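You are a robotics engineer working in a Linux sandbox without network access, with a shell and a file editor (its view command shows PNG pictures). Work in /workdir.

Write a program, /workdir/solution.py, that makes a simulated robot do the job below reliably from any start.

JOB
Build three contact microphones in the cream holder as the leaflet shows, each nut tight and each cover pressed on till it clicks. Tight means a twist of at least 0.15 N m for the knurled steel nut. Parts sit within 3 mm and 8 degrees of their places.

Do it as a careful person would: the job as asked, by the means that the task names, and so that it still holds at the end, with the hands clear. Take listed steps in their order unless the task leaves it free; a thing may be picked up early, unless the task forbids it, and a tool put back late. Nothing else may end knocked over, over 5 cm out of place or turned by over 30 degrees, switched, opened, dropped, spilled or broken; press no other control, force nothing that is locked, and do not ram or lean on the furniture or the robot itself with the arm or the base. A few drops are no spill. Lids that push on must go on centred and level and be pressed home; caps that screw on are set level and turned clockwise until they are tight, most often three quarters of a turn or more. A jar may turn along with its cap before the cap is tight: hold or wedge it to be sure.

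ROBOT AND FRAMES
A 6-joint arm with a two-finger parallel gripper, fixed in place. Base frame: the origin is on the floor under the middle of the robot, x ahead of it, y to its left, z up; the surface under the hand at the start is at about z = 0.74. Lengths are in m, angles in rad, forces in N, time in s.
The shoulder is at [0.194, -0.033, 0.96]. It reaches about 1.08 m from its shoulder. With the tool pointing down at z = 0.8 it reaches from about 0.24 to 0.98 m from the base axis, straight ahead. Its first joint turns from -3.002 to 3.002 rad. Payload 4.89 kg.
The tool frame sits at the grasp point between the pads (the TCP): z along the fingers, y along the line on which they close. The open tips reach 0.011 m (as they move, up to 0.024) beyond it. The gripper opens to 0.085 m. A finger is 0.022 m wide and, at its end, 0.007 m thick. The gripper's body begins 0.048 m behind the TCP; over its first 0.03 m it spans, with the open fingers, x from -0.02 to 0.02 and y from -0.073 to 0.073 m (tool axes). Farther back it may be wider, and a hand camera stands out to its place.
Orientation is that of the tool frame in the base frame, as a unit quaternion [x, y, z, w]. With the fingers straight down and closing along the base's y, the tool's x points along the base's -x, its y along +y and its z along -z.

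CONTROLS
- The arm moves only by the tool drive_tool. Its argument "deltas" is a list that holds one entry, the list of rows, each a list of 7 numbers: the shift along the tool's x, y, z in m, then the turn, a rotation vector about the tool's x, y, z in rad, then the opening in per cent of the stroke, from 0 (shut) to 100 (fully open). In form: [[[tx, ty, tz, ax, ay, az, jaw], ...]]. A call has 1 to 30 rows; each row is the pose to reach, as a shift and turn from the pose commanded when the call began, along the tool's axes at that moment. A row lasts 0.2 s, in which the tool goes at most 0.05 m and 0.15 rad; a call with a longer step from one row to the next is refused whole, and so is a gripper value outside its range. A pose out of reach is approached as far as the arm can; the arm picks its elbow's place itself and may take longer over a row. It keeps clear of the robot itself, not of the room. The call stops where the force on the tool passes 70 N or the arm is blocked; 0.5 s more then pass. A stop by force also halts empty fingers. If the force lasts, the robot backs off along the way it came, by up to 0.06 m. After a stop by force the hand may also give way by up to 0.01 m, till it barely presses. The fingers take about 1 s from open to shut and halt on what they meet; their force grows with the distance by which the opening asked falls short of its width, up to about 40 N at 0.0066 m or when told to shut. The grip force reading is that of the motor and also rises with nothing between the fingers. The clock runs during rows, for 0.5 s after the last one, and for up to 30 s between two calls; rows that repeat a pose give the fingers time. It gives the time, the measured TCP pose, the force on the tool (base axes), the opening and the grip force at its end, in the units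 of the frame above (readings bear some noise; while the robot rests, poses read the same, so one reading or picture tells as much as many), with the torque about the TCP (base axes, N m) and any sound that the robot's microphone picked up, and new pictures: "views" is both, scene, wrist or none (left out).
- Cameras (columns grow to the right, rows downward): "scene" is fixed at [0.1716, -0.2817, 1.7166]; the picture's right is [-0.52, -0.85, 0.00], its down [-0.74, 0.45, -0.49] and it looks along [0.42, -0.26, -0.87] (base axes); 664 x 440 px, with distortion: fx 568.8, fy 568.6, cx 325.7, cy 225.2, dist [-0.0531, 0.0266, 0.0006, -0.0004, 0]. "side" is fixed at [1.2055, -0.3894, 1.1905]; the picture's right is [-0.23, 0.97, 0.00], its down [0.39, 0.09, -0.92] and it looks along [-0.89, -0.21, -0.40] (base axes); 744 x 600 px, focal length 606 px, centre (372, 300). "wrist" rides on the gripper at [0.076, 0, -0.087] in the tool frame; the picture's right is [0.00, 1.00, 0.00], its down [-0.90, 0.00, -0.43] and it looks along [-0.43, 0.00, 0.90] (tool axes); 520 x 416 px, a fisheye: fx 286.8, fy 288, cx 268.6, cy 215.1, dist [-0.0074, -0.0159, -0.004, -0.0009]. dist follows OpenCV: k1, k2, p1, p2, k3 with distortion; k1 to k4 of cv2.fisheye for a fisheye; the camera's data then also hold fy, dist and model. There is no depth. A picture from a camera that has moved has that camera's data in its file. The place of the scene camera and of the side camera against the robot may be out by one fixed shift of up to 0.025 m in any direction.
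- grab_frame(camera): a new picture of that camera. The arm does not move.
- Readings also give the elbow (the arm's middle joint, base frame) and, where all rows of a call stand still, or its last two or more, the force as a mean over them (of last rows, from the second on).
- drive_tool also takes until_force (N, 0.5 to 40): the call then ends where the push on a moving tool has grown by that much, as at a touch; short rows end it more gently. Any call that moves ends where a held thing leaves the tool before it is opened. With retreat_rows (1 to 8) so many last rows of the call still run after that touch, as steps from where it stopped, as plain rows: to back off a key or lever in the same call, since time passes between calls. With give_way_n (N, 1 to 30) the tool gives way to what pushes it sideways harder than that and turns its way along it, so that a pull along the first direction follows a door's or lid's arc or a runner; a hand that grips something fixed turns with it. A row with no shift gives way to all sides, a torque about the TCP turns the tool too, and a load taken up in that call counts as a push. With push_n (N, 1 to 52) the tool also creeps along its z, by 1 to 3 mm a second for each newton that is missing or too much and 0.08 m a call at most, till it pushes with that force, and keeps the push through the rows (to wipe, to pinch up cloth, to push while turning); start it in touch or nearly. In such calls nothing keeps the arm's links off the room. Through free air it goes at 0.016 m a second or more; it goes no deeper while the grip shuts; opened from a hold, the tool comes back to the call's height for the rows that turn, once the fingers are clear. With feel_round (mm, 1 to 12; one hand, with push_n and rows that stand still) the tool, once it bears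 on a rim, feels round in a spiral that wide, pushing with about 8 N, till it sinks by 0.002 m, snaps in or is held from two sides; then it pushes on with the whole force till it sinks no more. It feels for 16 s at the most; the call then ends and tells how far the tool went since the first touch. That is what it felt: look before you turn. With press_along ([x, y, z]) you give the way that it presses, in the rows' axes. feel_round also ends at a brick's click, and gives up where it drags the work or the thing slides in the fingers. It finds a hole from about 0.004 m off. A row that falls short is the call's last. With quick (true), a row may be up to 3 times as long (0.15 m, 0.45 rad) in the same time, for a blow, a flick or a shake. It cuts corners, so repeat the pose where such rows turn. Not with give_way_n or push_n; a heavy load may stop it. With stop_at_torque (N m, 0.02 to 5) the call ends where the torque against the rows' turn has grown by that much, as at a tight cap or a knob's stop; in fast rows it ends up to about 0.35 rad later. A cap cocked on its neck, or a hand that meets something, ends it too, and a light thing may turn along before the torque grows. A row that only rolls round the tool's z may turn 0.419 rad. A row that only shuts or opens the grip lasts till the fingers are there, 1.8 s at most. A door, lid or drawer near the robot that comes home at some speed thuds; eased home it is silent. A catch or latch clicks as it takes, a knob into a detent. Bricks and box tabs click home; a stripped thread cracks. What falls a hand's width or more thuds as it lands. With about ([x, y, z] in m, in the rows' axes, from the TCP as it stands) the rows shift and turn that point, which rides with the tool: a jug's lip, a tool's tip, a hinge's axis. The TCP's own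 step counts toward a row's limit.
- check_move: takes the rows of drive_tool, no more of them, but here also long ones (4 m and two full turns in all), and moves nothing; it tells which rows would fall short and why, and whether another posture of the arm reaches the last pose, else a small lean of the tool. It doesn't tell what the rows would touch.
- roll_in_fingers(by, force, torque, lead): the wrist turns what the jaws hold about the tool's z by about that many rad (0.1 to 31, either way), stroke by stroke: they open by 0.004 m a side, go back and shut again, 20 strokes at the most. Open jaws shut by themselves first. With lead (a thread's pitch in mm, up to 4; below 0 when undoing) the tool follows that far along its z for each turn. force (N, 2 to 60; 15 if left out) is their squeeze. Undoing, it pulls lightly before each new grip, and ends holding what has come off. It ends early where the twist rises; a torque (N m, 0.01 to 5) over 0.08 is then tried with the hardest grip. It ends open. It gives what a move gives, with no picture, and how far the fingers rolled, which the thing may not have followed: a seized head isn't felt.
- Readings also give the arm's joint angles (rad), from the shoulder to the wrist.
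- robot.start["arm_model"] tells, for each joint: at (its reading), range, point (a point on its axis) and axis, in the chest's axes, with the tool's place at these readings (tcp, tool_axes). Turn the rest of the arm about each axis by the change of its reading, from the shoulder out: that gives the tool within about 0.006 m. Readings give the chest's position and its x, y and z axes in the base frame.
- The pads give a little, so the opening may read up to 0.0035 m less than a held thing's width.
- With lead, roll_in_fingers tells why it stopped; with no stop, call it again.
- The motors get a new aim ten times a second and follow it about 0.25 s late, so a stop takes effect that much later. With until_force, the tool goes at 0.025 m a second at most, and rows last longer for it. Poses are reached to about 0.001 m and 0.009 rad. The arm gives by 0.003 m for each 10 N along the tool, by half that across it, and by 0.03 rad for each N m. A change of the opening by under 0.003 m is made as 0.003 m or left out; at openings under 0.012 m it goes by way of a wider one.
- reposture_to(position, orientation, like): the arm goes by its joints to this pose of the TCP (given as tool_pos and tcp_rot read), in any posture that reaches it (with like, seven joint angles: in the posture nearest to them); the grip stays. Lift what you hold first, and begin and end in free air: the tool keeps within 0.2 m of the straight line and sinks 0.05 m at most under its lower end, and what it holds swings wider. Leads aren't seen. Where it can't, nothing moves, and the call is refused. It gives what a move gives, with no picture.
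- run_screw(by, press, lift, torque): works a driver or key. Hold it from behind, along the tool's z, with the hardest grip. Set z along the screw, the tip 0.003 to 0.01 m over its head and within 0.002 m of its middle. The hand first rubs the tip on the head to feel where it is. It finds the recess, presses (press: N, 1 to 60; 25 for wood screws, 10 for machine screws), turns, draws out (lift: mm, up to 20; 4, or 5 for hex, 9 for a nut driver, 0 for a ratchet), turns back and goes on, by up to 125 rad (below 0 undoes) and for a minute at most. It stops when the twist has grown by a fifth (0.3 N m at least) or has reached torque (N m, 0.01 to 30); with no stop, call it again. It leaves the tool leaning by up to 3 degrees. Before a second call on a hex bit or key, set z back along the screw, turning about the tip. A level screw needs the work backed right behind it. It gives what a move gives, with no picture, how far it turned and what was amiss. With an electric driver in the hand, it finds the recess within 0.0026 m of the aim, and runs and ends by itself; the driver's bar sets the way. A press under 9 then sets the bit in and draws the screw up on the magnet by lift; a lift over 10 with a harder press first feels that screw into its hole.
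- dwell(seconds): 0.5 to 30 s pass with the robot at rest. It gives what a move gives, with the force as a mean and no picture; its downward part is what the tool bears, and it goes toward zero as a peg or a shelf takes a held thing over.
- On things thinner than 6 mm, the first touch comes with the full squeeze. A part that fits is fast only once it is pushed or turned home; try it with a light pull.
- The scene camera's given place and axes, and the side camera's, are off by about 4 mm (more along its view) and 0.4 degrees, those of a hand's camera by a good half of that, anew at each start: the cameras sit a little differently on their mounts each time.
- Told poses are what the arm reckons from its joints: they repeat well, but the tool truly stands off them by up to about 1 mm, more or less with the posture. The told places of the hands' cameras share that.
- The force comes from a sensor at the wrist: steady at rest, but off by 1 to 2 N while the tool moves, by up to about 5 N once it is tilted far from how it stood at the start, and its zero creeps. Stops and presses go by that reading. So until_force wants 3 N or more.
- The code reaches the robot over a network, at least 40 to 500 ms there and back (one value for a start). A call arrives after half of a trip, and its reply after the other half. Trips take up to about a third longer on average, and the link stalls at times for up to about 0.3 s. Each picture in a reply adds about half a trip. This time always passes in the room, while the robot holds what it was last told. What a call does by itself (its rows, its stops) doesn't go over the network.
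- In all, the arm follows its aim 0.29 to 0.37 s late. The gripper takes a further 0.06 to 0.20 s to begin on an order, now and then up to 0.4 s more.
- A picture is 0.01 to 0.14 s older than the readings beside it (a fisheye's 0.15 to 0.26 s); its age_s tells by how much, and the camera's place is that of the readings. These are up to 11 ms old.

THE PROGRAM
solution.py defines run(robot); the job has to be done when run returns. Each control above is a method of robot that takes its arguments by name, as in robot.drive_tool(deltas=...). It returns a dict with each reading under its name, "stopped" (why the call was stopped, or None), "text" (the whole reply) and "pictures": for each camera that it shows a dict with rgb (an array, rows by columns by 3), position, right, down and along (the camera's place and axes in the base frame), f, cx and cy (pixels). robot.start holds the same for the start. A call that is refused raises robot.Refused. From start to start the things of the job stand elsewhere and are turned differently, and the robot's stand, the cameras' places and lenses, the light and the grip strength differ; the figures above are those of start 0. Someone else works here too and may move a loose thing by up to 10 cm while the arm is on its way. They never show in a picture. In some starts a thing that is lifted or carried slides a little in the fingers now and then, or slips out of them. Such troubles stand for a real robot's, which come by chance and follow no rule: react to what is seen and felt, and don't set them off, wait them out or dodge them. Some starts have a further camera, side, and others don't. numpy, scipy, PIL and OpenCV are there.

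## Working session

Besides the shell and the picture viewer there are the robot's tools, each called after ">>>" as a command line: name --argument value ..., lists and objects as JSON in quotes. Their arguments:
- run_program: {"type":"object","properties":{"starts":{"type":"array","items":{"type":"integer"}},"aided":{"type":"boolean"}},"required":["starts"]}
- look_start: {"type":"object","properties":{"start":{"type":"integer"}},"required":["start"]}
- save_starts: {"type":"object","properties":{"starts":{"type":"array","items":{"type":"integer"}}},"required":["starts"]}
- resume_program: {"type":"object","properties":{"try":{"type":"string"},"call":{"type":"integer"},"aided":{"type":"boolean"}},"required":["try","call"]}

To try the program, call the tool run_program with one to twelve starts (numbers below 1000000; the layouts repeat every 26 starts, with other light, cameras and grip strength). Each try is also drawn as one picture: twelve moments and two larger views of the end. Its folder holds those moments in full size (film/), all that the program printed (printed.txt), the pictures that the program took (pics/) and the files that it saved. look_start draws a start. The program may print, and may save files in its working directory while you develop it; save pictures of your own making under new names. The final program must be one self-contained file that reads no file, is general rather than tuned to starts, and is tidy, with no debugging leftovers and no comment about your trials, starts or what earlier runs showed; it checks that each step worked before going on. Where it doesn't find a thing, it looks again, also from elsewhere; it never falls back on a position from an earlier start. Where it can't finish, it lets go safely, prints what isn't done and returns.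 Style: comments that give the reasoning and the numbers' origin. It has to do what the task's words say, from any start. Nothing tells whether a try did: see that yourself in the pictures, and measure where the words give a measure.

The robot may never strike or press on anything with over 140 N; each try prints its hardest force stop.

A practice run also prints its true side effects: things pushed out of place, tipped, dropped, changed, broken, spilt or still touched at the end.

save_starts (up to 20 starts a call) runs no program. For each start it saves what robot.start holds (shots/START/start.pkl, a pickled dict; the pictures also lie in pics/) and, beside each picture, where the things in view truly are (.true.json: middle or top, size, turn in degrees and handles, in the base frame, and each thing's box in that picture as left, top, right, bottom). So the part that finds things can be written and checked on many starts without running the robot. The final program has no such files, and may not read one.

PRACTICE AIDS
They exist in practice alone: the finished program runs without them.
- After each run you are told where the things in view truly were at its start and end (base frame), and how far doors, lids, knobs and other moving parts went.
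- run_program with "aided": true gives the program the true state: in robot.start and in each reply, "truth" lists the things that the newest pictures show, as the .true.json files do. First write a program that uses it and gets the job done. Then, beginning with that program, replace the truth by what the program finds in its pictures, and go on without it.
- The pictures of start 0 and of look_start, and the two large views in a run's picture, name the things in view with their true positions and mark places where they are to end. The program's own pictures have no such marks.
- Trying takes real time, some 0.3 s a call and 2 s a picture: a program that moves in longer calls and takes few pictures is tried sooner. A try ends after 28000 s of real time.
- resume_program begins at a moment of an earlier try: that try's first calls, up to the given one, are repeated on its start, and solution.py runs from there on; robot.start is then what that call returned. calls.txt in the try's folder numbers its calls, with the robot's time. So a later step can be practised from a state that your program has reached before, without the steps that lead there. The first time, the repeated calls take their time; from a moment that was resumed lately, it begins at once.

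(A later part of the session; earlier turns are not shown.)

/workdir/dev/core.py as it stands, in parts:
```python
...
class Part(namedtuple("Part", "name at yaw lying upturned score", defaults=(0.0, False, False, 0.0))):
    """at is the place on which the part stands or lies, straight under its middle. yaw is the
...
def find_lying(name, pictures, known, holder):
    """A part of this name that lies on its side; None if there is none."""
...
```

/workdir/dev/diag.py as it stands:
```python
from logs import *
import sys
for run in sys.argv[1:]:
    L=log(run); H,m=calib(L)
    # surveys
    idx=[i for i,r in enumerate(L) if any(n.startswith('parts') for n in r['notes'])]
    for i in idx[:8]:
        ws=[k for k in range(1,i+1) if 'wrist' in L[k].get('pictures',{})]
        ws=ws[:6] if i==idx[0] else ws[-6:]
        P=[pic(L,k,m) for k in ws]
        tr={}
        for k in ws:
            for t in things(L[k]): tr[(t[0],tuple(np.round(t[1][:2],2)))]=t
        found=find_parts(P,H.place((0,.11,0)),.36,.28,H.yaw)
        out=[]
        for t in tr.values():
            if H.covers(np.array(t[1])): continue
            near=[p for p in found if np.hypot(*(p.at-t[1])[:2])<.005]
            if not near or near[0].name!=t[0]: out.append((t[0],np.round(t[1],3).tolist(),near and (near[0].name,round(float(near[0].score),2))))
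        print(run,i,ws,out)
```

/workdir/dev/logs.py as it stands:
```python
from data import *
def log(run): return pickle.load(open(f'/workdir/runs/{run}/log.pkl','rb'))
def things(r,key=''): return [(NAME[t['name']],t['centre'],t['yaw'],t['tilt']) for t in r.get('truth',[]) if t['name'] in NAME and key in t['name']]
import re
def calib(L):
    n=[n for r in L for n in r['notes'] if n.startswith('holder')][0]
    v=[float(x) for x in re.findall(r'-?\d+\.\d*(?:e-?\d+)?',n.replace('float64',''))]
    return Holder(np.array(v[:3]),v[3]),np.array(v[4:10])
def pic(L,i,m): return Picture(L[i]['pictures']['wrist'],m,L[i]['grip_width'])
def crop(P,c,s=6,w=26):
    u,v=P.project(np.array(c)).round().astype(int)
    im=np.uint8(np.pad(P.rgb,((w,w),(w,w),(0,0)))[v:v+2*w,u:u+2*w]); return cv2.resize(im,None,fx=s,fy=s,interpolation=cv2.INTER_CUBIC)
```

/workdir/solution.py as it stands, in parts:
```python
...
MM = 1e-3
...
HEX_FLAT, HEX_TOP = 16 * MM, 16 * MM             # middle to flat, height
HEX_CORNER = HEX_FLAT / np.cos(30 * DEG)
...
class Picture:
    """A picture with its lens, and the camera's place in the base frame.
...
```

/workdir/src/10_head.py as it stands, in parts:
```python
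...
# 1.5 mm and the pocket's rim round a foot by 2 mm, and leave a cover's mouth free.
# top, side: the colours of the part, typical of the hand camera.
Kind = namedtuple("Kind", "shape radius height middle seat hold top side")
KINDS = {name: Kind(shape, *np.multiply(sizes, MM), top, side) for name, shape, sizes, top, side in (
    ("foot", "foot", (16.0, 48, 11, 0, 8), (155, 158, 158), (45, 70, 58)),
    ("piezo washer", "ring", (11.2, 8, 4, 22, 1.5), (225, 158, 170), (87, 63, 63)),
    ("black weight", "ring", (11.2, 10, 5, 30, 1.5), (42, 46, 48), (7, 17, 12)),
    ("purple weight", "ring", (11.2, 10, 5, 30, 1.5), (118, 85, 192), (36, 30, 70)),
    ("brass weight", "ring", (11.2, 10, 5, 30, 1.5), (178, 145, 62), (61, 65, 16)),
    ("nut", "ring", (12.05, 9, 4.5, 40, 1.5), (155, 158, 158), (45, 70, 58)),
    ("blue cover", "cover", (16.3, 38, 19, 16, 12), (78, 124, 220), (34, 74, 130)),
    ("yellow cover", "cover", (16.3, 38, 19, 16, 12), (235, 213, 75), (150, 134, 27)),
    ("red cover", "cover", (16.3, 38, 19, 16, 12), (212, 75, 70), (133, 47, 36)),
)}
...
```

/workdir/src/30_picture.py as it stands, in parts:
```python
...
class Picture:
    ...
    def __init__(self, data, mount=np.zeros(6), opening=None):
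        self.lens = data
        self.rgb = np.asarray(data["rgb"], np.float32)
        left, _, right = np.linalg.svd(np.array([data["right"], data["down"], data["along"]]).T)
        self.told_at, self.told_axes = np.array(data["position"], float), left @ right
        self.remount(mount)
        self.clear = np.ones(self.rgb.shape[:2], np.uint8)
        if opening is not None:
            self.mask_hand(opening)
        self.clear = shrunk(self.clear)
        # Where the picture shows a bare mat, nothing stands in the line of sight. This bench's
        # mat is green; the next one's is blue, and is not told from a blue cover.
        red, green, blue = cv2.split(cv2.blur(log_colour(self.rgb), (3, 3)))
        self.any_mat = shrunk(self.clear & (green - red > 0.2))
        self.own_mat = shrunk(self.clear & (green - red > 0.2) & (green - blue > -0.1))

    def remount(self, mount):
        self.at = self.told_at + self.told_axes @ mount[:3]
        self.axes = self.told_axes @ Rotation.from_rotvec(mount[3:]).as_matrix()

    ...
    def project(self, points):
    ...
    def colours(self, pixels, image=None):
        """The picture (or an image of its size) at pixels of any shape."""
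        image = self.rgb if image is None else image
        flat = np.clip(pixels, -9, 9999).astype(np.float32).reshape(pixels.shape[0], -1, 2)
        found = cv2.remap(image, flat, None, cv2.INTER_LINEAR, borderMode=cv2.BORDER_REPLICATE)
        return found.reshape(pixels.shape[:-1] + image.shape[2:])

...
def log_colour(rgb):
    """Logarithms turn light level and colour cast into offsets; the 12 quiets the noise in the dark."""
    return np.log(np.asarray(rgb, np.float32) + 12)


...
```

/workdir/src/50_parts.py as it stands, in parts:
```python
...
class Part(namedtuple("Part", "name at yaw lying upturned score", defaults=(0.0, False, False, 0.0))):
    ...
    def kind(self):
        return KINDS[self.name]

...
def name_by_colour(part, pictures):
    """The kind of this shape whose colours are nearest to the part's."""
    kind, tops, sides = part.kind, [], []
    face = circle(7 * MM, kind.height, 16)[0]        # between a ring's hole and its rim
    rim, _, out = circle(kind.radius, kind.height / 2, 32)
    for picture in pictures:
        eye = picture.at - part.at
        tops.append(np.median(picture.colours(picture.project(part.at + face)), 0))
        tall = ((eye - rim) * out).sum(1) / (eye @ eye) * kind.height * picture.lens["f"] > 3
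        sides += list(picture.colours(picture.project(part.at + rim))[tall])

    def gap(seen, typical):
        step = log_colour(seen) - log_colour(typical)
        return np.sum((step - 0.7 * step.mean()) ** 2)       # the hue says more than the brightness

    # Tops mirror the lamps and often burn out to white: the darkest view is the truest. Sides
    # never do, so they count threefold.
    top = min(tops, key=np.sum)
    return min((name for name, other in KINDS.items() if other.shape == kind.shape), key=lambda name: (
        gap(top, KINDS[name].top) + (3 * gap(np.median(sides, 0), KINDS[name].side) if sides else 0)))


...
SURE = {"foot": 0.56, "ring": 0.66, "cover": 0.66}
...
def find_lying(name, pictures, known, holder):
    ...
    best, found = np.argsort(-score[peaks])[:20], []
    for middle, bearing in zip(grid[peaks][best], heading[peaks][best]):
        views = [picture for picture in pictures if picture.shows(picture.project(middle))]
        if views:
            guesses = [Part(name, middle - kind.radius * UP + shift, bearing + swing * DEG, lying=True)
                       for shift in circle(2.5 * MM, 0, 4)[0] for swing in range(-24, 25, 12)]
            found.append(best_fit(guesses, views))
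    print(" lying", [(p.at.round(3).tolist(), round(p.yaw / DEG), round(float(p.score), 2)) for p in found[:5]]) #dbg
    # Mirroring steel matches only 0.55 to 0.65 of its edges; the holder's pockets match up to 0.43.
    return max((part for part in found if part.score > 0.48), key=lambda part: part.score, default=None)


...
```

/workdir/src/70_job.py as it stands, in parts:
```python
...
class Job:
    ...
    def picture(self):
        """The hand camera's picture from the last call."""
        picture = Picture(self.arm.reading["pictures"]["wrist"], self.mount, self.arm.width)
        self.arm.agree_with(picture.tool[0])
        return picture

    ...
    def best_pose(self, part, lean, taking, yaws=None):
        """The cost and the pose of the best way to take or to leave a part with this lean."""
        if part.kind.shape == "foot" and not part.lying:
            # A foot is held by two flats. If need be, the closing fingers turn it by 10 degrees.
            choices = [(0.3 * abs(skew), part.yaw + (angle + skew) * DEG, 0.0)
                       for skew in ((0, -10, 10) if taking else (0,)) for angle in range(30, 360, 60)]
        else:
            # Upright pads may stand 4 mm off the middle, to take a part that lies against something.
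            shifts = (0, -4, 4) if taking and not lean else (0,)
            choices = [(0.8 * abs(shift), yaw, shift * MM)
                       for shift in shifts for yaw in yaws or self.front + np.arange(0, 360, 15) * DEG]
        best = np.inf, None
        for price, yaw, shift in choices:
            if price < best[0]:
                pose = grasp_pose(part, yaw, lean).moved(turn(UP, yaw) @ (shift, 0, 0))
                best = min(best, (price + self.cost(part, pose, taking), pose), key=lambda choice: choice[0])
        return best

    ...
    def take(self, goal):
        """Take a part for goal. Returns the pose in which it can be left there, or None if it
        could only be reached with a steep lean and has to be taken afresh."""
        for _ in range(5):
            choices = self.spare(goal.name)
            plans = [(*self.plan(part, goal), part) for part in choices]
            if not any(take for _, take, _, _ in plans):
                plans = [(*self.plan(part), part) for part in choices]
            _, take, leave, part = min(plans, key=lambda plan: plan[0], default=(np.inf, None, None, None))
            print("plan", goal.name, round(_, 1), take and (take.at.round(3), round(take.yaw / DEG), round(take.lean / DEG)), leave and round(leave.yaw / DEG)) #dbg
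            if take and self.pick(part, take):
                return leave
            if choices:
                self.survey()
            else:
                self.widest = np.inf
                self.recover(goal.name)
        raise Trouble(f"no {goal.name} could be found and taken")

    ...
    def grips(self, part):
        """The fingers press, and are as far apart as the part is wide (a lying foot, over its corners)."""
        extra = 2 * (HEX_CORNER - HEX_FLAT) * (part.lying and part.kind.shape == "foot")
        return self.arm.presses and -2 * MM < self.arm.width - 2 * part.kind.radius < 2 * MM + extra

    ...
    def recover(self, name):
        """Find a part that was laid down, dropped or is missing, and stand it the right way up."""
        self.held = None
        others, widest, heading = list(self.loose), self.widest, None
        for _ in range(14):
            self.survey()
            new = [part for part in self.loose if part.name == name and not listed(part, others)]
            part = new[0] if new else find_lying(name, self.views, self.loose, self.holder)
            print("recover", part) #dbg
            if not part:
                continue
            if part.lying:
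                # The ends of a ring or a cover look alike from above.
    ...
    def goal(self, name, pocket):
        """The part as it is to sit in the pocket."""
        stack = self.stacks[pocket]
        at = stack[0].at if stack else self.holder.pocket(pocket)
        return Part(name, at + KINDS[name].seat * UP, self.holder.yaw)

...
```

```bash
cd /workdir; python3 - <<'E'
import re
def sub(f,a,b):
    s=open(f).read(); assert s.count(a)==1,(f,a,s.count(a)); open(f,'w').write(s.replace(a,b))
f='src/10_head.py'
sub(f,"# top, side: the colours of the part, typical of the hand camera.\n","# top, side: the colours of the part in a picture in which the mat has the colour MAT.\nMAT = (100, 150, 125)\n")
for a,b in (("(225, 158, 170), (87, 63, 63)","(211, 159, 170), (80, 58, 58)"),
("(42, 46, 48), (7, 17, 12)","(40, 45, 48), (8, 20, 16)"),
("(118, 85, 192), (36, 30, 70)","(120, 85, 191), (38, 33, 73)"),
("(178, 145, 62), (61, 65, 16)","(167, 141, 60), (61, 69, 19)"),
("(78, 124, 220), (34, 74, 130)","(72, 126, 208), (32, 72, 128)"),
("(235, 213, 75), (150, 134, 27)","(223, 214, 94), (151, 138, 29)"),
("(212, 75, 70), (133, 47, 36)","(209, 74, 68), (124, 47, 36)")): sub(f,a,b)
s=open(f).read().replace("(155, 158, 158), (45, 70, 58)","(152, 160, 161), (48, 73, 63)"); open(f,'w').write(s)
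f='src/30_picture.py'
sub(f,"""(green - blue > -0.1))
""","""(green - blue > -0.1))
        # The mat serves as a grey card: it tells the exposure and the colour cast.
        mat = self.rgb[self.own_mat]
        self.light = log_colour(np.median(mat, 0)) - log_colour(MAT) if len(mat) > 1000 else 0.0
""")
f='src/50_parts.py'
sub(f,"""        tops.append(np.median(picture.colours(picture.project(part.at + face)), 0))
""","""        top, side = (log_colour(picture.colours(picture.project(part.at + points))) - picture.light
                     for points in (face, rim))
""")
sub(f,"""        sides += list(picture.colours(picture.project(part.at + rim))[tall])
""","""        tops.append(np.median(top, 0))
        sides += list(side[tall])
""")
sub(f,"step = log_colour(seen) - log_colour(typical)","step = seen - log_colour(typical)")
f='src/70_job.py'
sub(f,"""        others, widest, heading = list(self.loose), self.widest, None
""","""        others = [part for part in self.loose if part.name == name]
        widest, heading = self.widest, None
""")
E
./py dev/diag.py 020_start59 020_start81 020_start107; sed -n 1,60p runs/020_start88/trace.txt | cut -c1-200; cat dev/lyall.py
```

```text
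020_start59 15 [2, 3, 4, 5, 6, 7] []
020_start59 76 [71, 72, 73, 74, 75, 76] []
020_start59 83 [78, 79, 80, 81, 82, 83] []
020_start59 90 [85, 86, 87, 88, 89, 90] []
020_start59 97 [92, 93, 94, 95, 96, 97] []
020_start59 104 [99, 100, 101, 102, 103, 104] []
020_start59 111 [106, 107, 108, 109, 110, 111] []
020_start59 118 [113, 114, 115, 116, 117, 118] []
020_start81 15 [2, 3, 4, 5, 6, 7] []
020_start81 27 [22, 23, 24, 25, 26, 27] []
020_start81 43 [38, 39, 40, 41, 42, 43] []
020_start81 101 [96, 97, 98, 99, 100, 101] []
020_start81 125 [120, 121, 122, 123, 124, 125] []
020_start81 132 [127, 128, 129, 130, 131, 132] []
020_start81 139 [134, 135, 136, 137, 138, 139] []
020_start81 146 [141, 142, 143, 144, 145, 146] []
020_start107 15 [2, 3, 4, 5, 6, 7] []
020_start107 30 [25, 26, 27, 28, 29, 30] []
020_start107 37 [32, 33, 34, 35, 36, 37] []
020_start107 44 [39, 40, 41, 42, 43, 44] []
020_start107 51 [46, 47, 48, 49, 50, 51] []
15 53.8 holder Holder(at=array([ 0.5081, -0.8011,  0.74  ]), yaw=np.float64(0.0005052776315747902)) [ 0.0003  0.0015  0.0022 -0.0001  0.0006  0.0005] 0.8918650793650794
15 53.8 parts 15 []
15 53.8 fetch foot (array([ 0.72 , -0.809,  0.773]), 317, -40)
17 64.5  look 0.66 [-0.2  0.2  0. ] []
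20 71.8  grip 0.034 18.2 [-1.0, 0.1, 2.3] inf
29 95.8 parts 15 []
29 95.8 fetch foot (array([ 0.719, -0.809,  0.773]), 318, -40)
31 106.6  look 0.59 [-0.1  0.3  0. ] []
34 114.7  grip 0.034 17.8 [-1.5, -0.4, 2.0] inf
43 138.5 parts 15 []
43 138.5 fetch foot (array([ 0.72 , -0.809,  0.773]), 317, -40)
45 148.9  look 0.62 [-0.3 -0.   0. ] []
48 156.2  grip 0.034 18.6 [-1.4, -0.5, 2.0] inf
57 180.0 parts 15 []
57 180.0 fetch foot (array([ 0.72 , -0.809,  0.773]), 318, -40)
59 190.3  look 0.58 [-0.1  0.2  0. ] []
62 197.5  grip 0.034 18.4 [-0.6, -0.6, 4.4] inf
71 221.4 parts 15 []
71 221.4 fetch foot (array([ 0.72 , -0.809,  0.773]), 319, -40)
73 231.4  look 0.69 [0. 0. 0.] []
76 238.7  grip 0.0333 17.9 [-1.1, 0.2, 2.0] inf
76 238.7  seen 0.95 [-0.73 -0.13  0.  ] -5.6
76 238.7  aside [ 0.618 -0.601  0.74 ] 420 -40
87 269.1 parts 15 []
87 269.1 recover Part(name='foot', at=array([ 0.6179, -0.6016,  0.74  ]), yaw=np.float64(0.5082153637796231), lying=False, upturned=False, score=np.float64(0.7528089887640449))
87 269.1 plan foot 3.7 (array([ 0.618, -0.602,  0.771]), 59, 0) 90
88 276.4  look 0.85 [-0.1 -0.1  0. ] []
91 283.1  grip 0.032 19.2 [-0.1, -0.4, -0.1] inf
91 283.1  seen 0.78 [-0.39 -0.02  0.  ] -0.9
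92 286.8  seen 0.75 [ 0.02 -0.01  0.  ] 0.1
94 291.6  lower True 3.88 [-0.1, -0.4, -1.8] 0.032
95 293.1  push [ 0.   0.3 -0.4] [-0.1 -0.2 -2.7] 0
97 296.7  seen 0.76 [-0.01 -0.04  0.  ] 0.3
99 301.8  lower True -0.34 [-0.4, -0.9, 0.0] 0.032
101 305.6  check 0.54 [0.61 0.1  0.  ] 0.0
101 305.6 plan foot 6.9 (array([ 0.345, -0.665,  0.773]), 38, 10) 90
102 309.3  look 0.89 [-0.5  0.   0. ] []
105 315.9  grip 0.032 18.6 [0.0, 0.5, 0.5] inf
105 315.9  seen 0.82 [-0.45 -0.12  0.  ] -1.6
106 319.6  seen 0.82 [-0.    0.04  0.  ] -1.3
108 324.7  lower True 0.18 [-0.1, -0.2, 0.9] 0.032
110 328.4  check 0.83 [ 0.27 -0.11  0.  ] -0.1
110 328.4 plan foot 7.5 (array([ 0.735, -0.61 ,  0.774]), 152, 15) 90
111 332.4  look 0.82 [ 0.  -0.3  0. ] []
114 338.8  grip 0.032 18.6 [-0.3, 0.1, 0.6] inf
114 338.8  seen 0.71 [-0.13 -0.17  0.  ] -0.9
115 342.9  seen 0.69 [0.08 0.15 0.  ] -0.7
117 348.1  lower True -0.2 [-0.4, 0.0, 0.6] 0.032
119 351.7  check 0.81 [ 0.08 -0.05  0.  ] -0.9
119 351.7 plan piezo washer 2.7 (array([ 0.573, -0.638,  0.766]), 90, 0) 90
120 356.0  look 1.0 [-0.1  0.2  0. ] []
123 362.7  grip 0.0227 17.3 [-0.5, 0.0, -0.2] 3.47
123 362.7  seen 0.93 [-0.44 -0.15  0.  ] 0.0
124 366.2  seen 0.95 [-1.43  0.02 -2.  ] 0.0
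124 366.2  foot 0.56 [-0.01  1.4   0.  ]
126 373.1  lower True 0.12 [-0.6, -1.3, 0.2] 0.0225
128 376.9  check 0.86 [-0.36 -0.72  0.  ] 0.0
128 376.9 plan piezo washer 5.9 (array([ 0.408, -0.649,  0.767]), 435, 10) 90
129 380.7  look 1.0 [-0.2  0.1  0. ] []
132 387.3  grip 0.0227 17.2 [-0.1, 0.0, 0.1] 3.47
from logs import *
import core,glob,sys
from multiprocessing import Pool
core.print=lambda *a:None
def one(d):
    res=[]
    try: L=log(d[5:]); H,m=calib(L)
    except Exception as e: return res
    for i,r in enumerate(L):
        if any(n.startswith(' lying') for n in r['notes']):
            T=things(r)
            ly=[(n,c,y,t) for n,c,y,t in T if 70<t<110]
            if not ly: continue
            n,c,y,t=ly[0]
            V=[pic(L,k,m) for k in range(i-5,i+1)]
            known=[Part(a,np.array(b)) for a,b,_,tt in T if not 70<tt<110]
            out=[]
            for core.POWER in (2,3,5):
                p=core.find_lying(n,V,known,H)
                out.append(None if p is None else (round(float(p.score),2),round(np.hypot(*(p.at-c)[:2])*1e3),round(wrap(p.yaw,np.pi)/DEG)))
            res.append(f"{d[5:]} {i} {n} {out}")
    return res
with Pool(8) as P:
    for r in P.map(one,sorted(glob.glob('runs/01[5-7]_*')),1): 
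        if r: print('\n'.join(r))
```

```bash
cd /workdir; cat > dev/widths.py <<'E'
import glob,re,collections
W=collections.defaultdict(list)
for f in sorted(glob.glob('runs/01[7-9]*/trace.txt')+glob.glob('runs/02*/trace.txt')):
    name=None
    for l in open(f):
        m=re.match(r'\d+ \S+ (plan|fetch|tip) ([a-z ]+?) (?:[\d(]|inf|True|False)',l)
        if m: name=m[1][:4]+' '+m[2]; last=l
        m=re.match(r'\d+ \S+  grip (\S+) (\S+)',l)
        if m:
            W[name].append(float(m[1])*1e3)
            if 'foot' in name and float(m[1])>.0325: print(f,last.strip()[:110],m[1])
for k,v in W.items(): print(k,len(v),min(v),max(v))
E
python3 dev/widths.py; grep -h "^[0-9]* [0-9.]* recover Part.*lying=True" runs/01[5-9]*/trace.txt runs/02*/trace.txt | sed -E 's/.*name=(.[a-z ]*).*score=np.float64\(([0-9.]{4}).*/\1 \2/' | sort | tr '\n' ';'
```

```text
runs/020_start88/trace.txt 15 53.8 fetch foot (array([ 0.72 , -0.809,  0.773]), 317, -40) 0.034
runs/020_start88/trace.txt 29 95.8 fetch foot (array([ 0.719, -0.809,  0.773]), 318, -40) 0.034
runs/020_start88/trace.txt 43 138.5 fetch foot (array([ 0.72 , -0.809,  0.773]), 317, -40) 0.034
runs/020_start88/trace.txt 57 180.0 fetch foot (array([ 0.72 , -0.809,  0.773]), 318, -40) 0.034
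runs/020_start88/trace.txt 71 221.4 fetch foot (array([ 0.72 , -0.809,  0.773]), 319, -40) 0.0333
plan foot 155 29.0 32.099999999999994
plan piezo washer 147 19.599999999999998 22.9
plan black weight 47 21.9 22.9
plan purple weight 47 20.400000000000002 22.9
plan brass weight 48 20.0 22.9
plan nut 143 21.6 25.0
plan blue cover 44 32.7 33.300000000000004
plan yellow cover 44 32.300000000000004 33.300000000000004
plan red cover 44 32.5 33.300000000000004
fetc foot 10 32.0 34.0
tip nut 1 24.8 24.8
tip piezo washer 2 22.8 22.8
fetc black weight 7 21.8 22.700000000000003
'black weight 0.48;'black weight 0.50;'blue cover 0.86;'blue cover 0.91;'blue cover 0.91;'brass weight 0.86;'brass weight 0.88;'brass weight 0.90;'foot 0.61;'foot 0.62;'foot 0.62;'nut 0.79;'piezo washer 0.81;'piezo washer 0.82;'piezo washer 0.88;'piezo washer 0.90;'purple weight 0.53;'purple weight 0.94;'purple weight 0.95;'yellow cover 0.85;'yellow cover 0.88;'yellow cover 0.89;
```

```bash
cd /workdir; grep "recover Part.*lying=True" runs/01[5-9]*/trace.txt runs/02*/trace.txt | grep -E "purple|nut|foot" | cut -c1-230; cat > dev/lyall.py <<'E'
from logs import *
import core,glob,sys
from multiprocessing import Pool
core.print=lambda *a:None
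def one(d):
    res=[]
    try: L=log(d[5:]); H,m=calib(L)
    except Exception as e: return res
    for i,r in enumerate(L):
        if any(n.startswith('parts') for n in r['notes']) and i>16:
            T=things(r)
            ly=[(n,c,y,t) for n,c,y,t in T if 70<t<110]
            if not ly: continue
            n,c,y,t=ly[0]
            try: V=[pic(L,k,m) for k in range(i-5,i+1)]
            except Exception: continue
            known=[Part(a,np.array(b)) for a,b,_,tt in T if not 70<tt<110]
            p=core.find_lying(n,V,known,H)
            res.append(f"{d[5:]} {i} {n} {np.round(c,3)} {None if p is None else (round(float(p.score),2),round(np.hypot(*(p.at-c)[:2])*1e3))}")
    return res
with Pool(2) as P:
    for r in P.map(one,sorted(glob.glob('runs/01[2-9]_*')+glob.glob('runs/02*')),1): 
        if r: print('\n'.join(r))
E
OMP_NUM_THREADS=1 ./py dev/lyall.py
```

```text
runs/016_start12/trace.txt:28 95.3 recover Part(name='foot', at=array([ 0.49  , -0.5366,  0.7392]), yaw=np.float64(0.4975163945387957), lying=True, upturned=False, score=np.float64(0.6205787781350482))
runs/016_start12/trace.txt:171 533.1 recover Part(name='purple weight', at=array([ 0.5785, -0.4694,  0.7392]), yaw=np.float64(1.5535379459480088), lying=True, upturned=False, score=np.float64(0.953125))
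runs/016_start21/trace.txt:28 98.2 recover Part(name='foot', at=array([ 0.3926, -0.6085,  0.7394]), yaw=np.float64(0.5160648954768787), lying=True, upturned=False, score=np.float64(0.622568093385214))
runs/016_start21/trace.txt:171 552.5 recover Part(name='purple weight', at=array([ 0.3264, -0.6004,  0.7394]), yaw=np.float64(1.5688475933142576), lying=True, upturned=False, score=np.float64(0.9414225941422594))
runs/016_start5/trace.txt:29 101.5 recover Part(name='foot', at=array([ 0.3504, -0.6383,  0.7405]), yaw=np.float64(2.582986507354081), lying=True, upturned=False, score=np.float64(0.6118012422360248))
runs/016_start5/trace.txt:170 558.3 recover Part(name='purple weight', at=array([ 0.1928, -0.7973,  0.7405]), yaw=np.float64(3.120222671467242), lying=True, upturned=False, score=np.float64(0.5314685314685315))
runs/017_start10/trace.txt:212 601.8 recover Part(name='nut', at=array([ 0.5453, -0.6986,  0.7397]), yaw=np.float64(0.5550592163664452), lying=True, upturned=False, score=np.float64(0.7971014492753623))
012_start20 169 nut [ 0.422 -0.642  0.752] (0.85, 1)
012_start20 226 nut [ 0.422 -0.642  0.752] (0.86, 1)
012_start20 232 nut [ 0.422 -0.642  0.752] (0.87, 1)
012_start20 238 nut [ 0.422 -0.642  0.752] (0.87, 1)
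012_start20 244 nut [ 0.422 -0.642  0.752] (0.88, 1)
012_start20 250 nut [ 0.422 -0.642  0.752] (0.89, 1)
015_start2 28 nut [ 0.575 -0.599  0.752] (0.76, 1)
015_start2 59 red cover [ 0.516 -0.599  0.757] (0.82, 1)
015_start2 96 foot [ 0.503 -0.593  0.756] (0.63, 12)
015_start2 112 foot [ 0.506 -0.585  0.756] (0.66, 12)
015_start2 128 foot [ 0.506 -0.585  0.756] (0.64, 12)
015_start2 144 foot [ 0.506 -0.585  0.756] (0.62, 12)
015_start2 161 foot [ 0.506 -0.585  0.756] (0.64, 12)
015_start2 177 foot [ 0.506 -0.585  0.756] (0.65, 12)
015_start7 29 nut [ 0.506 -0.602  0.752] (0.83, 0)
015_start7 62 nut [ 0.507 -0.604  0.752] (0.71, 1)
015_start7 95 nut [ 0.507 -0.603  0.752] (0.78, 1)
015_start7 145 foot [ 0.494 -0.58   0.756] (0.56, 13)
015_start7 159 foot [ 0.495 -0.58   0.756] (0.52, 12)
015_start7 182 foot [ 0.494 -0.577  0.756] (0.6, 12)
015_start7 198 foot [ 0.494 -0.577  0.756] (0.57, 13)
015_start7 213 foot [ 0.494 -0.579  0.756] (0.58, 13)
015_start7 222 foot [ 0.494 -0.579  0.756] (0.77, 13)
016_start12 28 foot [ 0.501 -0.531  0.756] (0.62, 12)
016_start12 57 blue cover [ 0.456 -0.498  0.757] (0.88, 0)
016_start12 85 yellow cover [ 0.427 -0.501  0.757] (0.89, 1)
016_start12 113 piezo washer [ 0.426 -0.496  0.751] (0.9, 0)
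016_start12 143 brass weight [ 0.575 -0.502  0.751] (0.86, 1)
016_start12 171 purple weight [ 0.578 -0.47   0.751] (0.95, 1)
016_start21 28 foot [ 0.404 -0.602  0.756] (0.65, 13)
016_start21 56 blue cover [ 0.358 -0.629  0.757] (0.92, 1)
016_start21 84 yellow cover [ 0.332 -0.631  0.757] (0.86, 1)
016_start21 112 piezo washer [ 0.33  -0.629  0.751] (0.82, 1)
016_start21 141 brass weight [ 0.359 -0.63   0.751] (0.89, 0)
016_start21 171 purple weight [ 0.326 -0.6    0.751] (0.94, 1)
016_start5 29 foot [ 0.341 -0.632  0.756] (0.61, 12)
016_start5 58 blue cover [ 0.294 -0.593  0.757] (0.93, 1)
016_start5 88 yellow cover [ 0.327 -0.6    0.757] (0.9, 1)
016_start5 117 piezo washer [ 0.477 -0.717  0.751] (0.83, 2)
016_start5 146 brass weight [ 0.48  -0.724  0.751] (0.92, 2)
017_start10 176 nut [ 0.545 -0.699  0.752] (0.86, 1)
017_start10 182 nut [ 0.545 -0.699  0.752] (0.81, 1)
017_start10 188 nut [ 0.545 -0.699  0.752] (0.78, 1)
017_start10 194 nut [ 0.545 -0.699  0.752] (0.83, 0)
017_start10 200 nut [ 0.545 -0.699  0.752] (0.83, 1)
017_start10 206 nut [ 0.545 -0.699  0.752] (0.88, 1)
017_start10 212 nut [ 0.545 -0.699  0.752] (0.8, 1)
017_start19 103 piezo washer [ 0.527 -0.609  0.751] (0.89, 0)
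```

```bash
cd /workdir; python3 - <<'E'
def sub(f,a,b):
    s=open(f).read(); assert s.count(a)==1,(f,a,s.count(a)); open(f,'w').write(s.replace(a,b))
f='src/50_parts.py'
sub(f,"""    # Mirroring steel matches only 0.55 to 0.65 of its edges; the holder's pockets match up to 0.43.
    return max((part for part in found if part.score > 0.48), key=lambda part: part.score, default=None)
""","""    # On its side a part shows more of its mirroring flanks, and matches a little less well.
    found = [part for part in found if part.score > SURE[kind.shape] - 0.05]
    return max(found, key=lambda part: part.score, default=None)
""")
f='src/70_job.py'
sub(f,"# A foot is held by two flats. If need be, the closing fingers turn it by 10 degrees.","# A foot is held by two flats or, if there is no other way, 10 degrees askew.")
sub(f,'''        could only be reached with a steep lean and has to be taken afresh."""''','''        could only be gripped askew or with a steep lean, and has to be taken afresh."""''')
sub(f,"""                return leave
            if choices:""","""                askew = goal.kind.shape == "foot" and self.arm.width > 2 * HEX_FLAT + 1 * MM
                return None if askew else leave
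            if choices:""")
sub(f,'''as the part is wide (a lying foot, over its corners)."""
        extra = 2 * (HEX_CORNER - HEX_FLAT) * (part.lying and part.kind.shape == "foot")''','''as the part is wide (a foot, up to its corners)."""
        extra = 2 * (HEX_CORNER - HEX_FLAT) * (part.kind.shape == "foot")''')
E
./build.sh dev/harness.py; python3 -c "import ast;ast.parse(open('solution.py').read())"
```

```text
1555 solution.py
```

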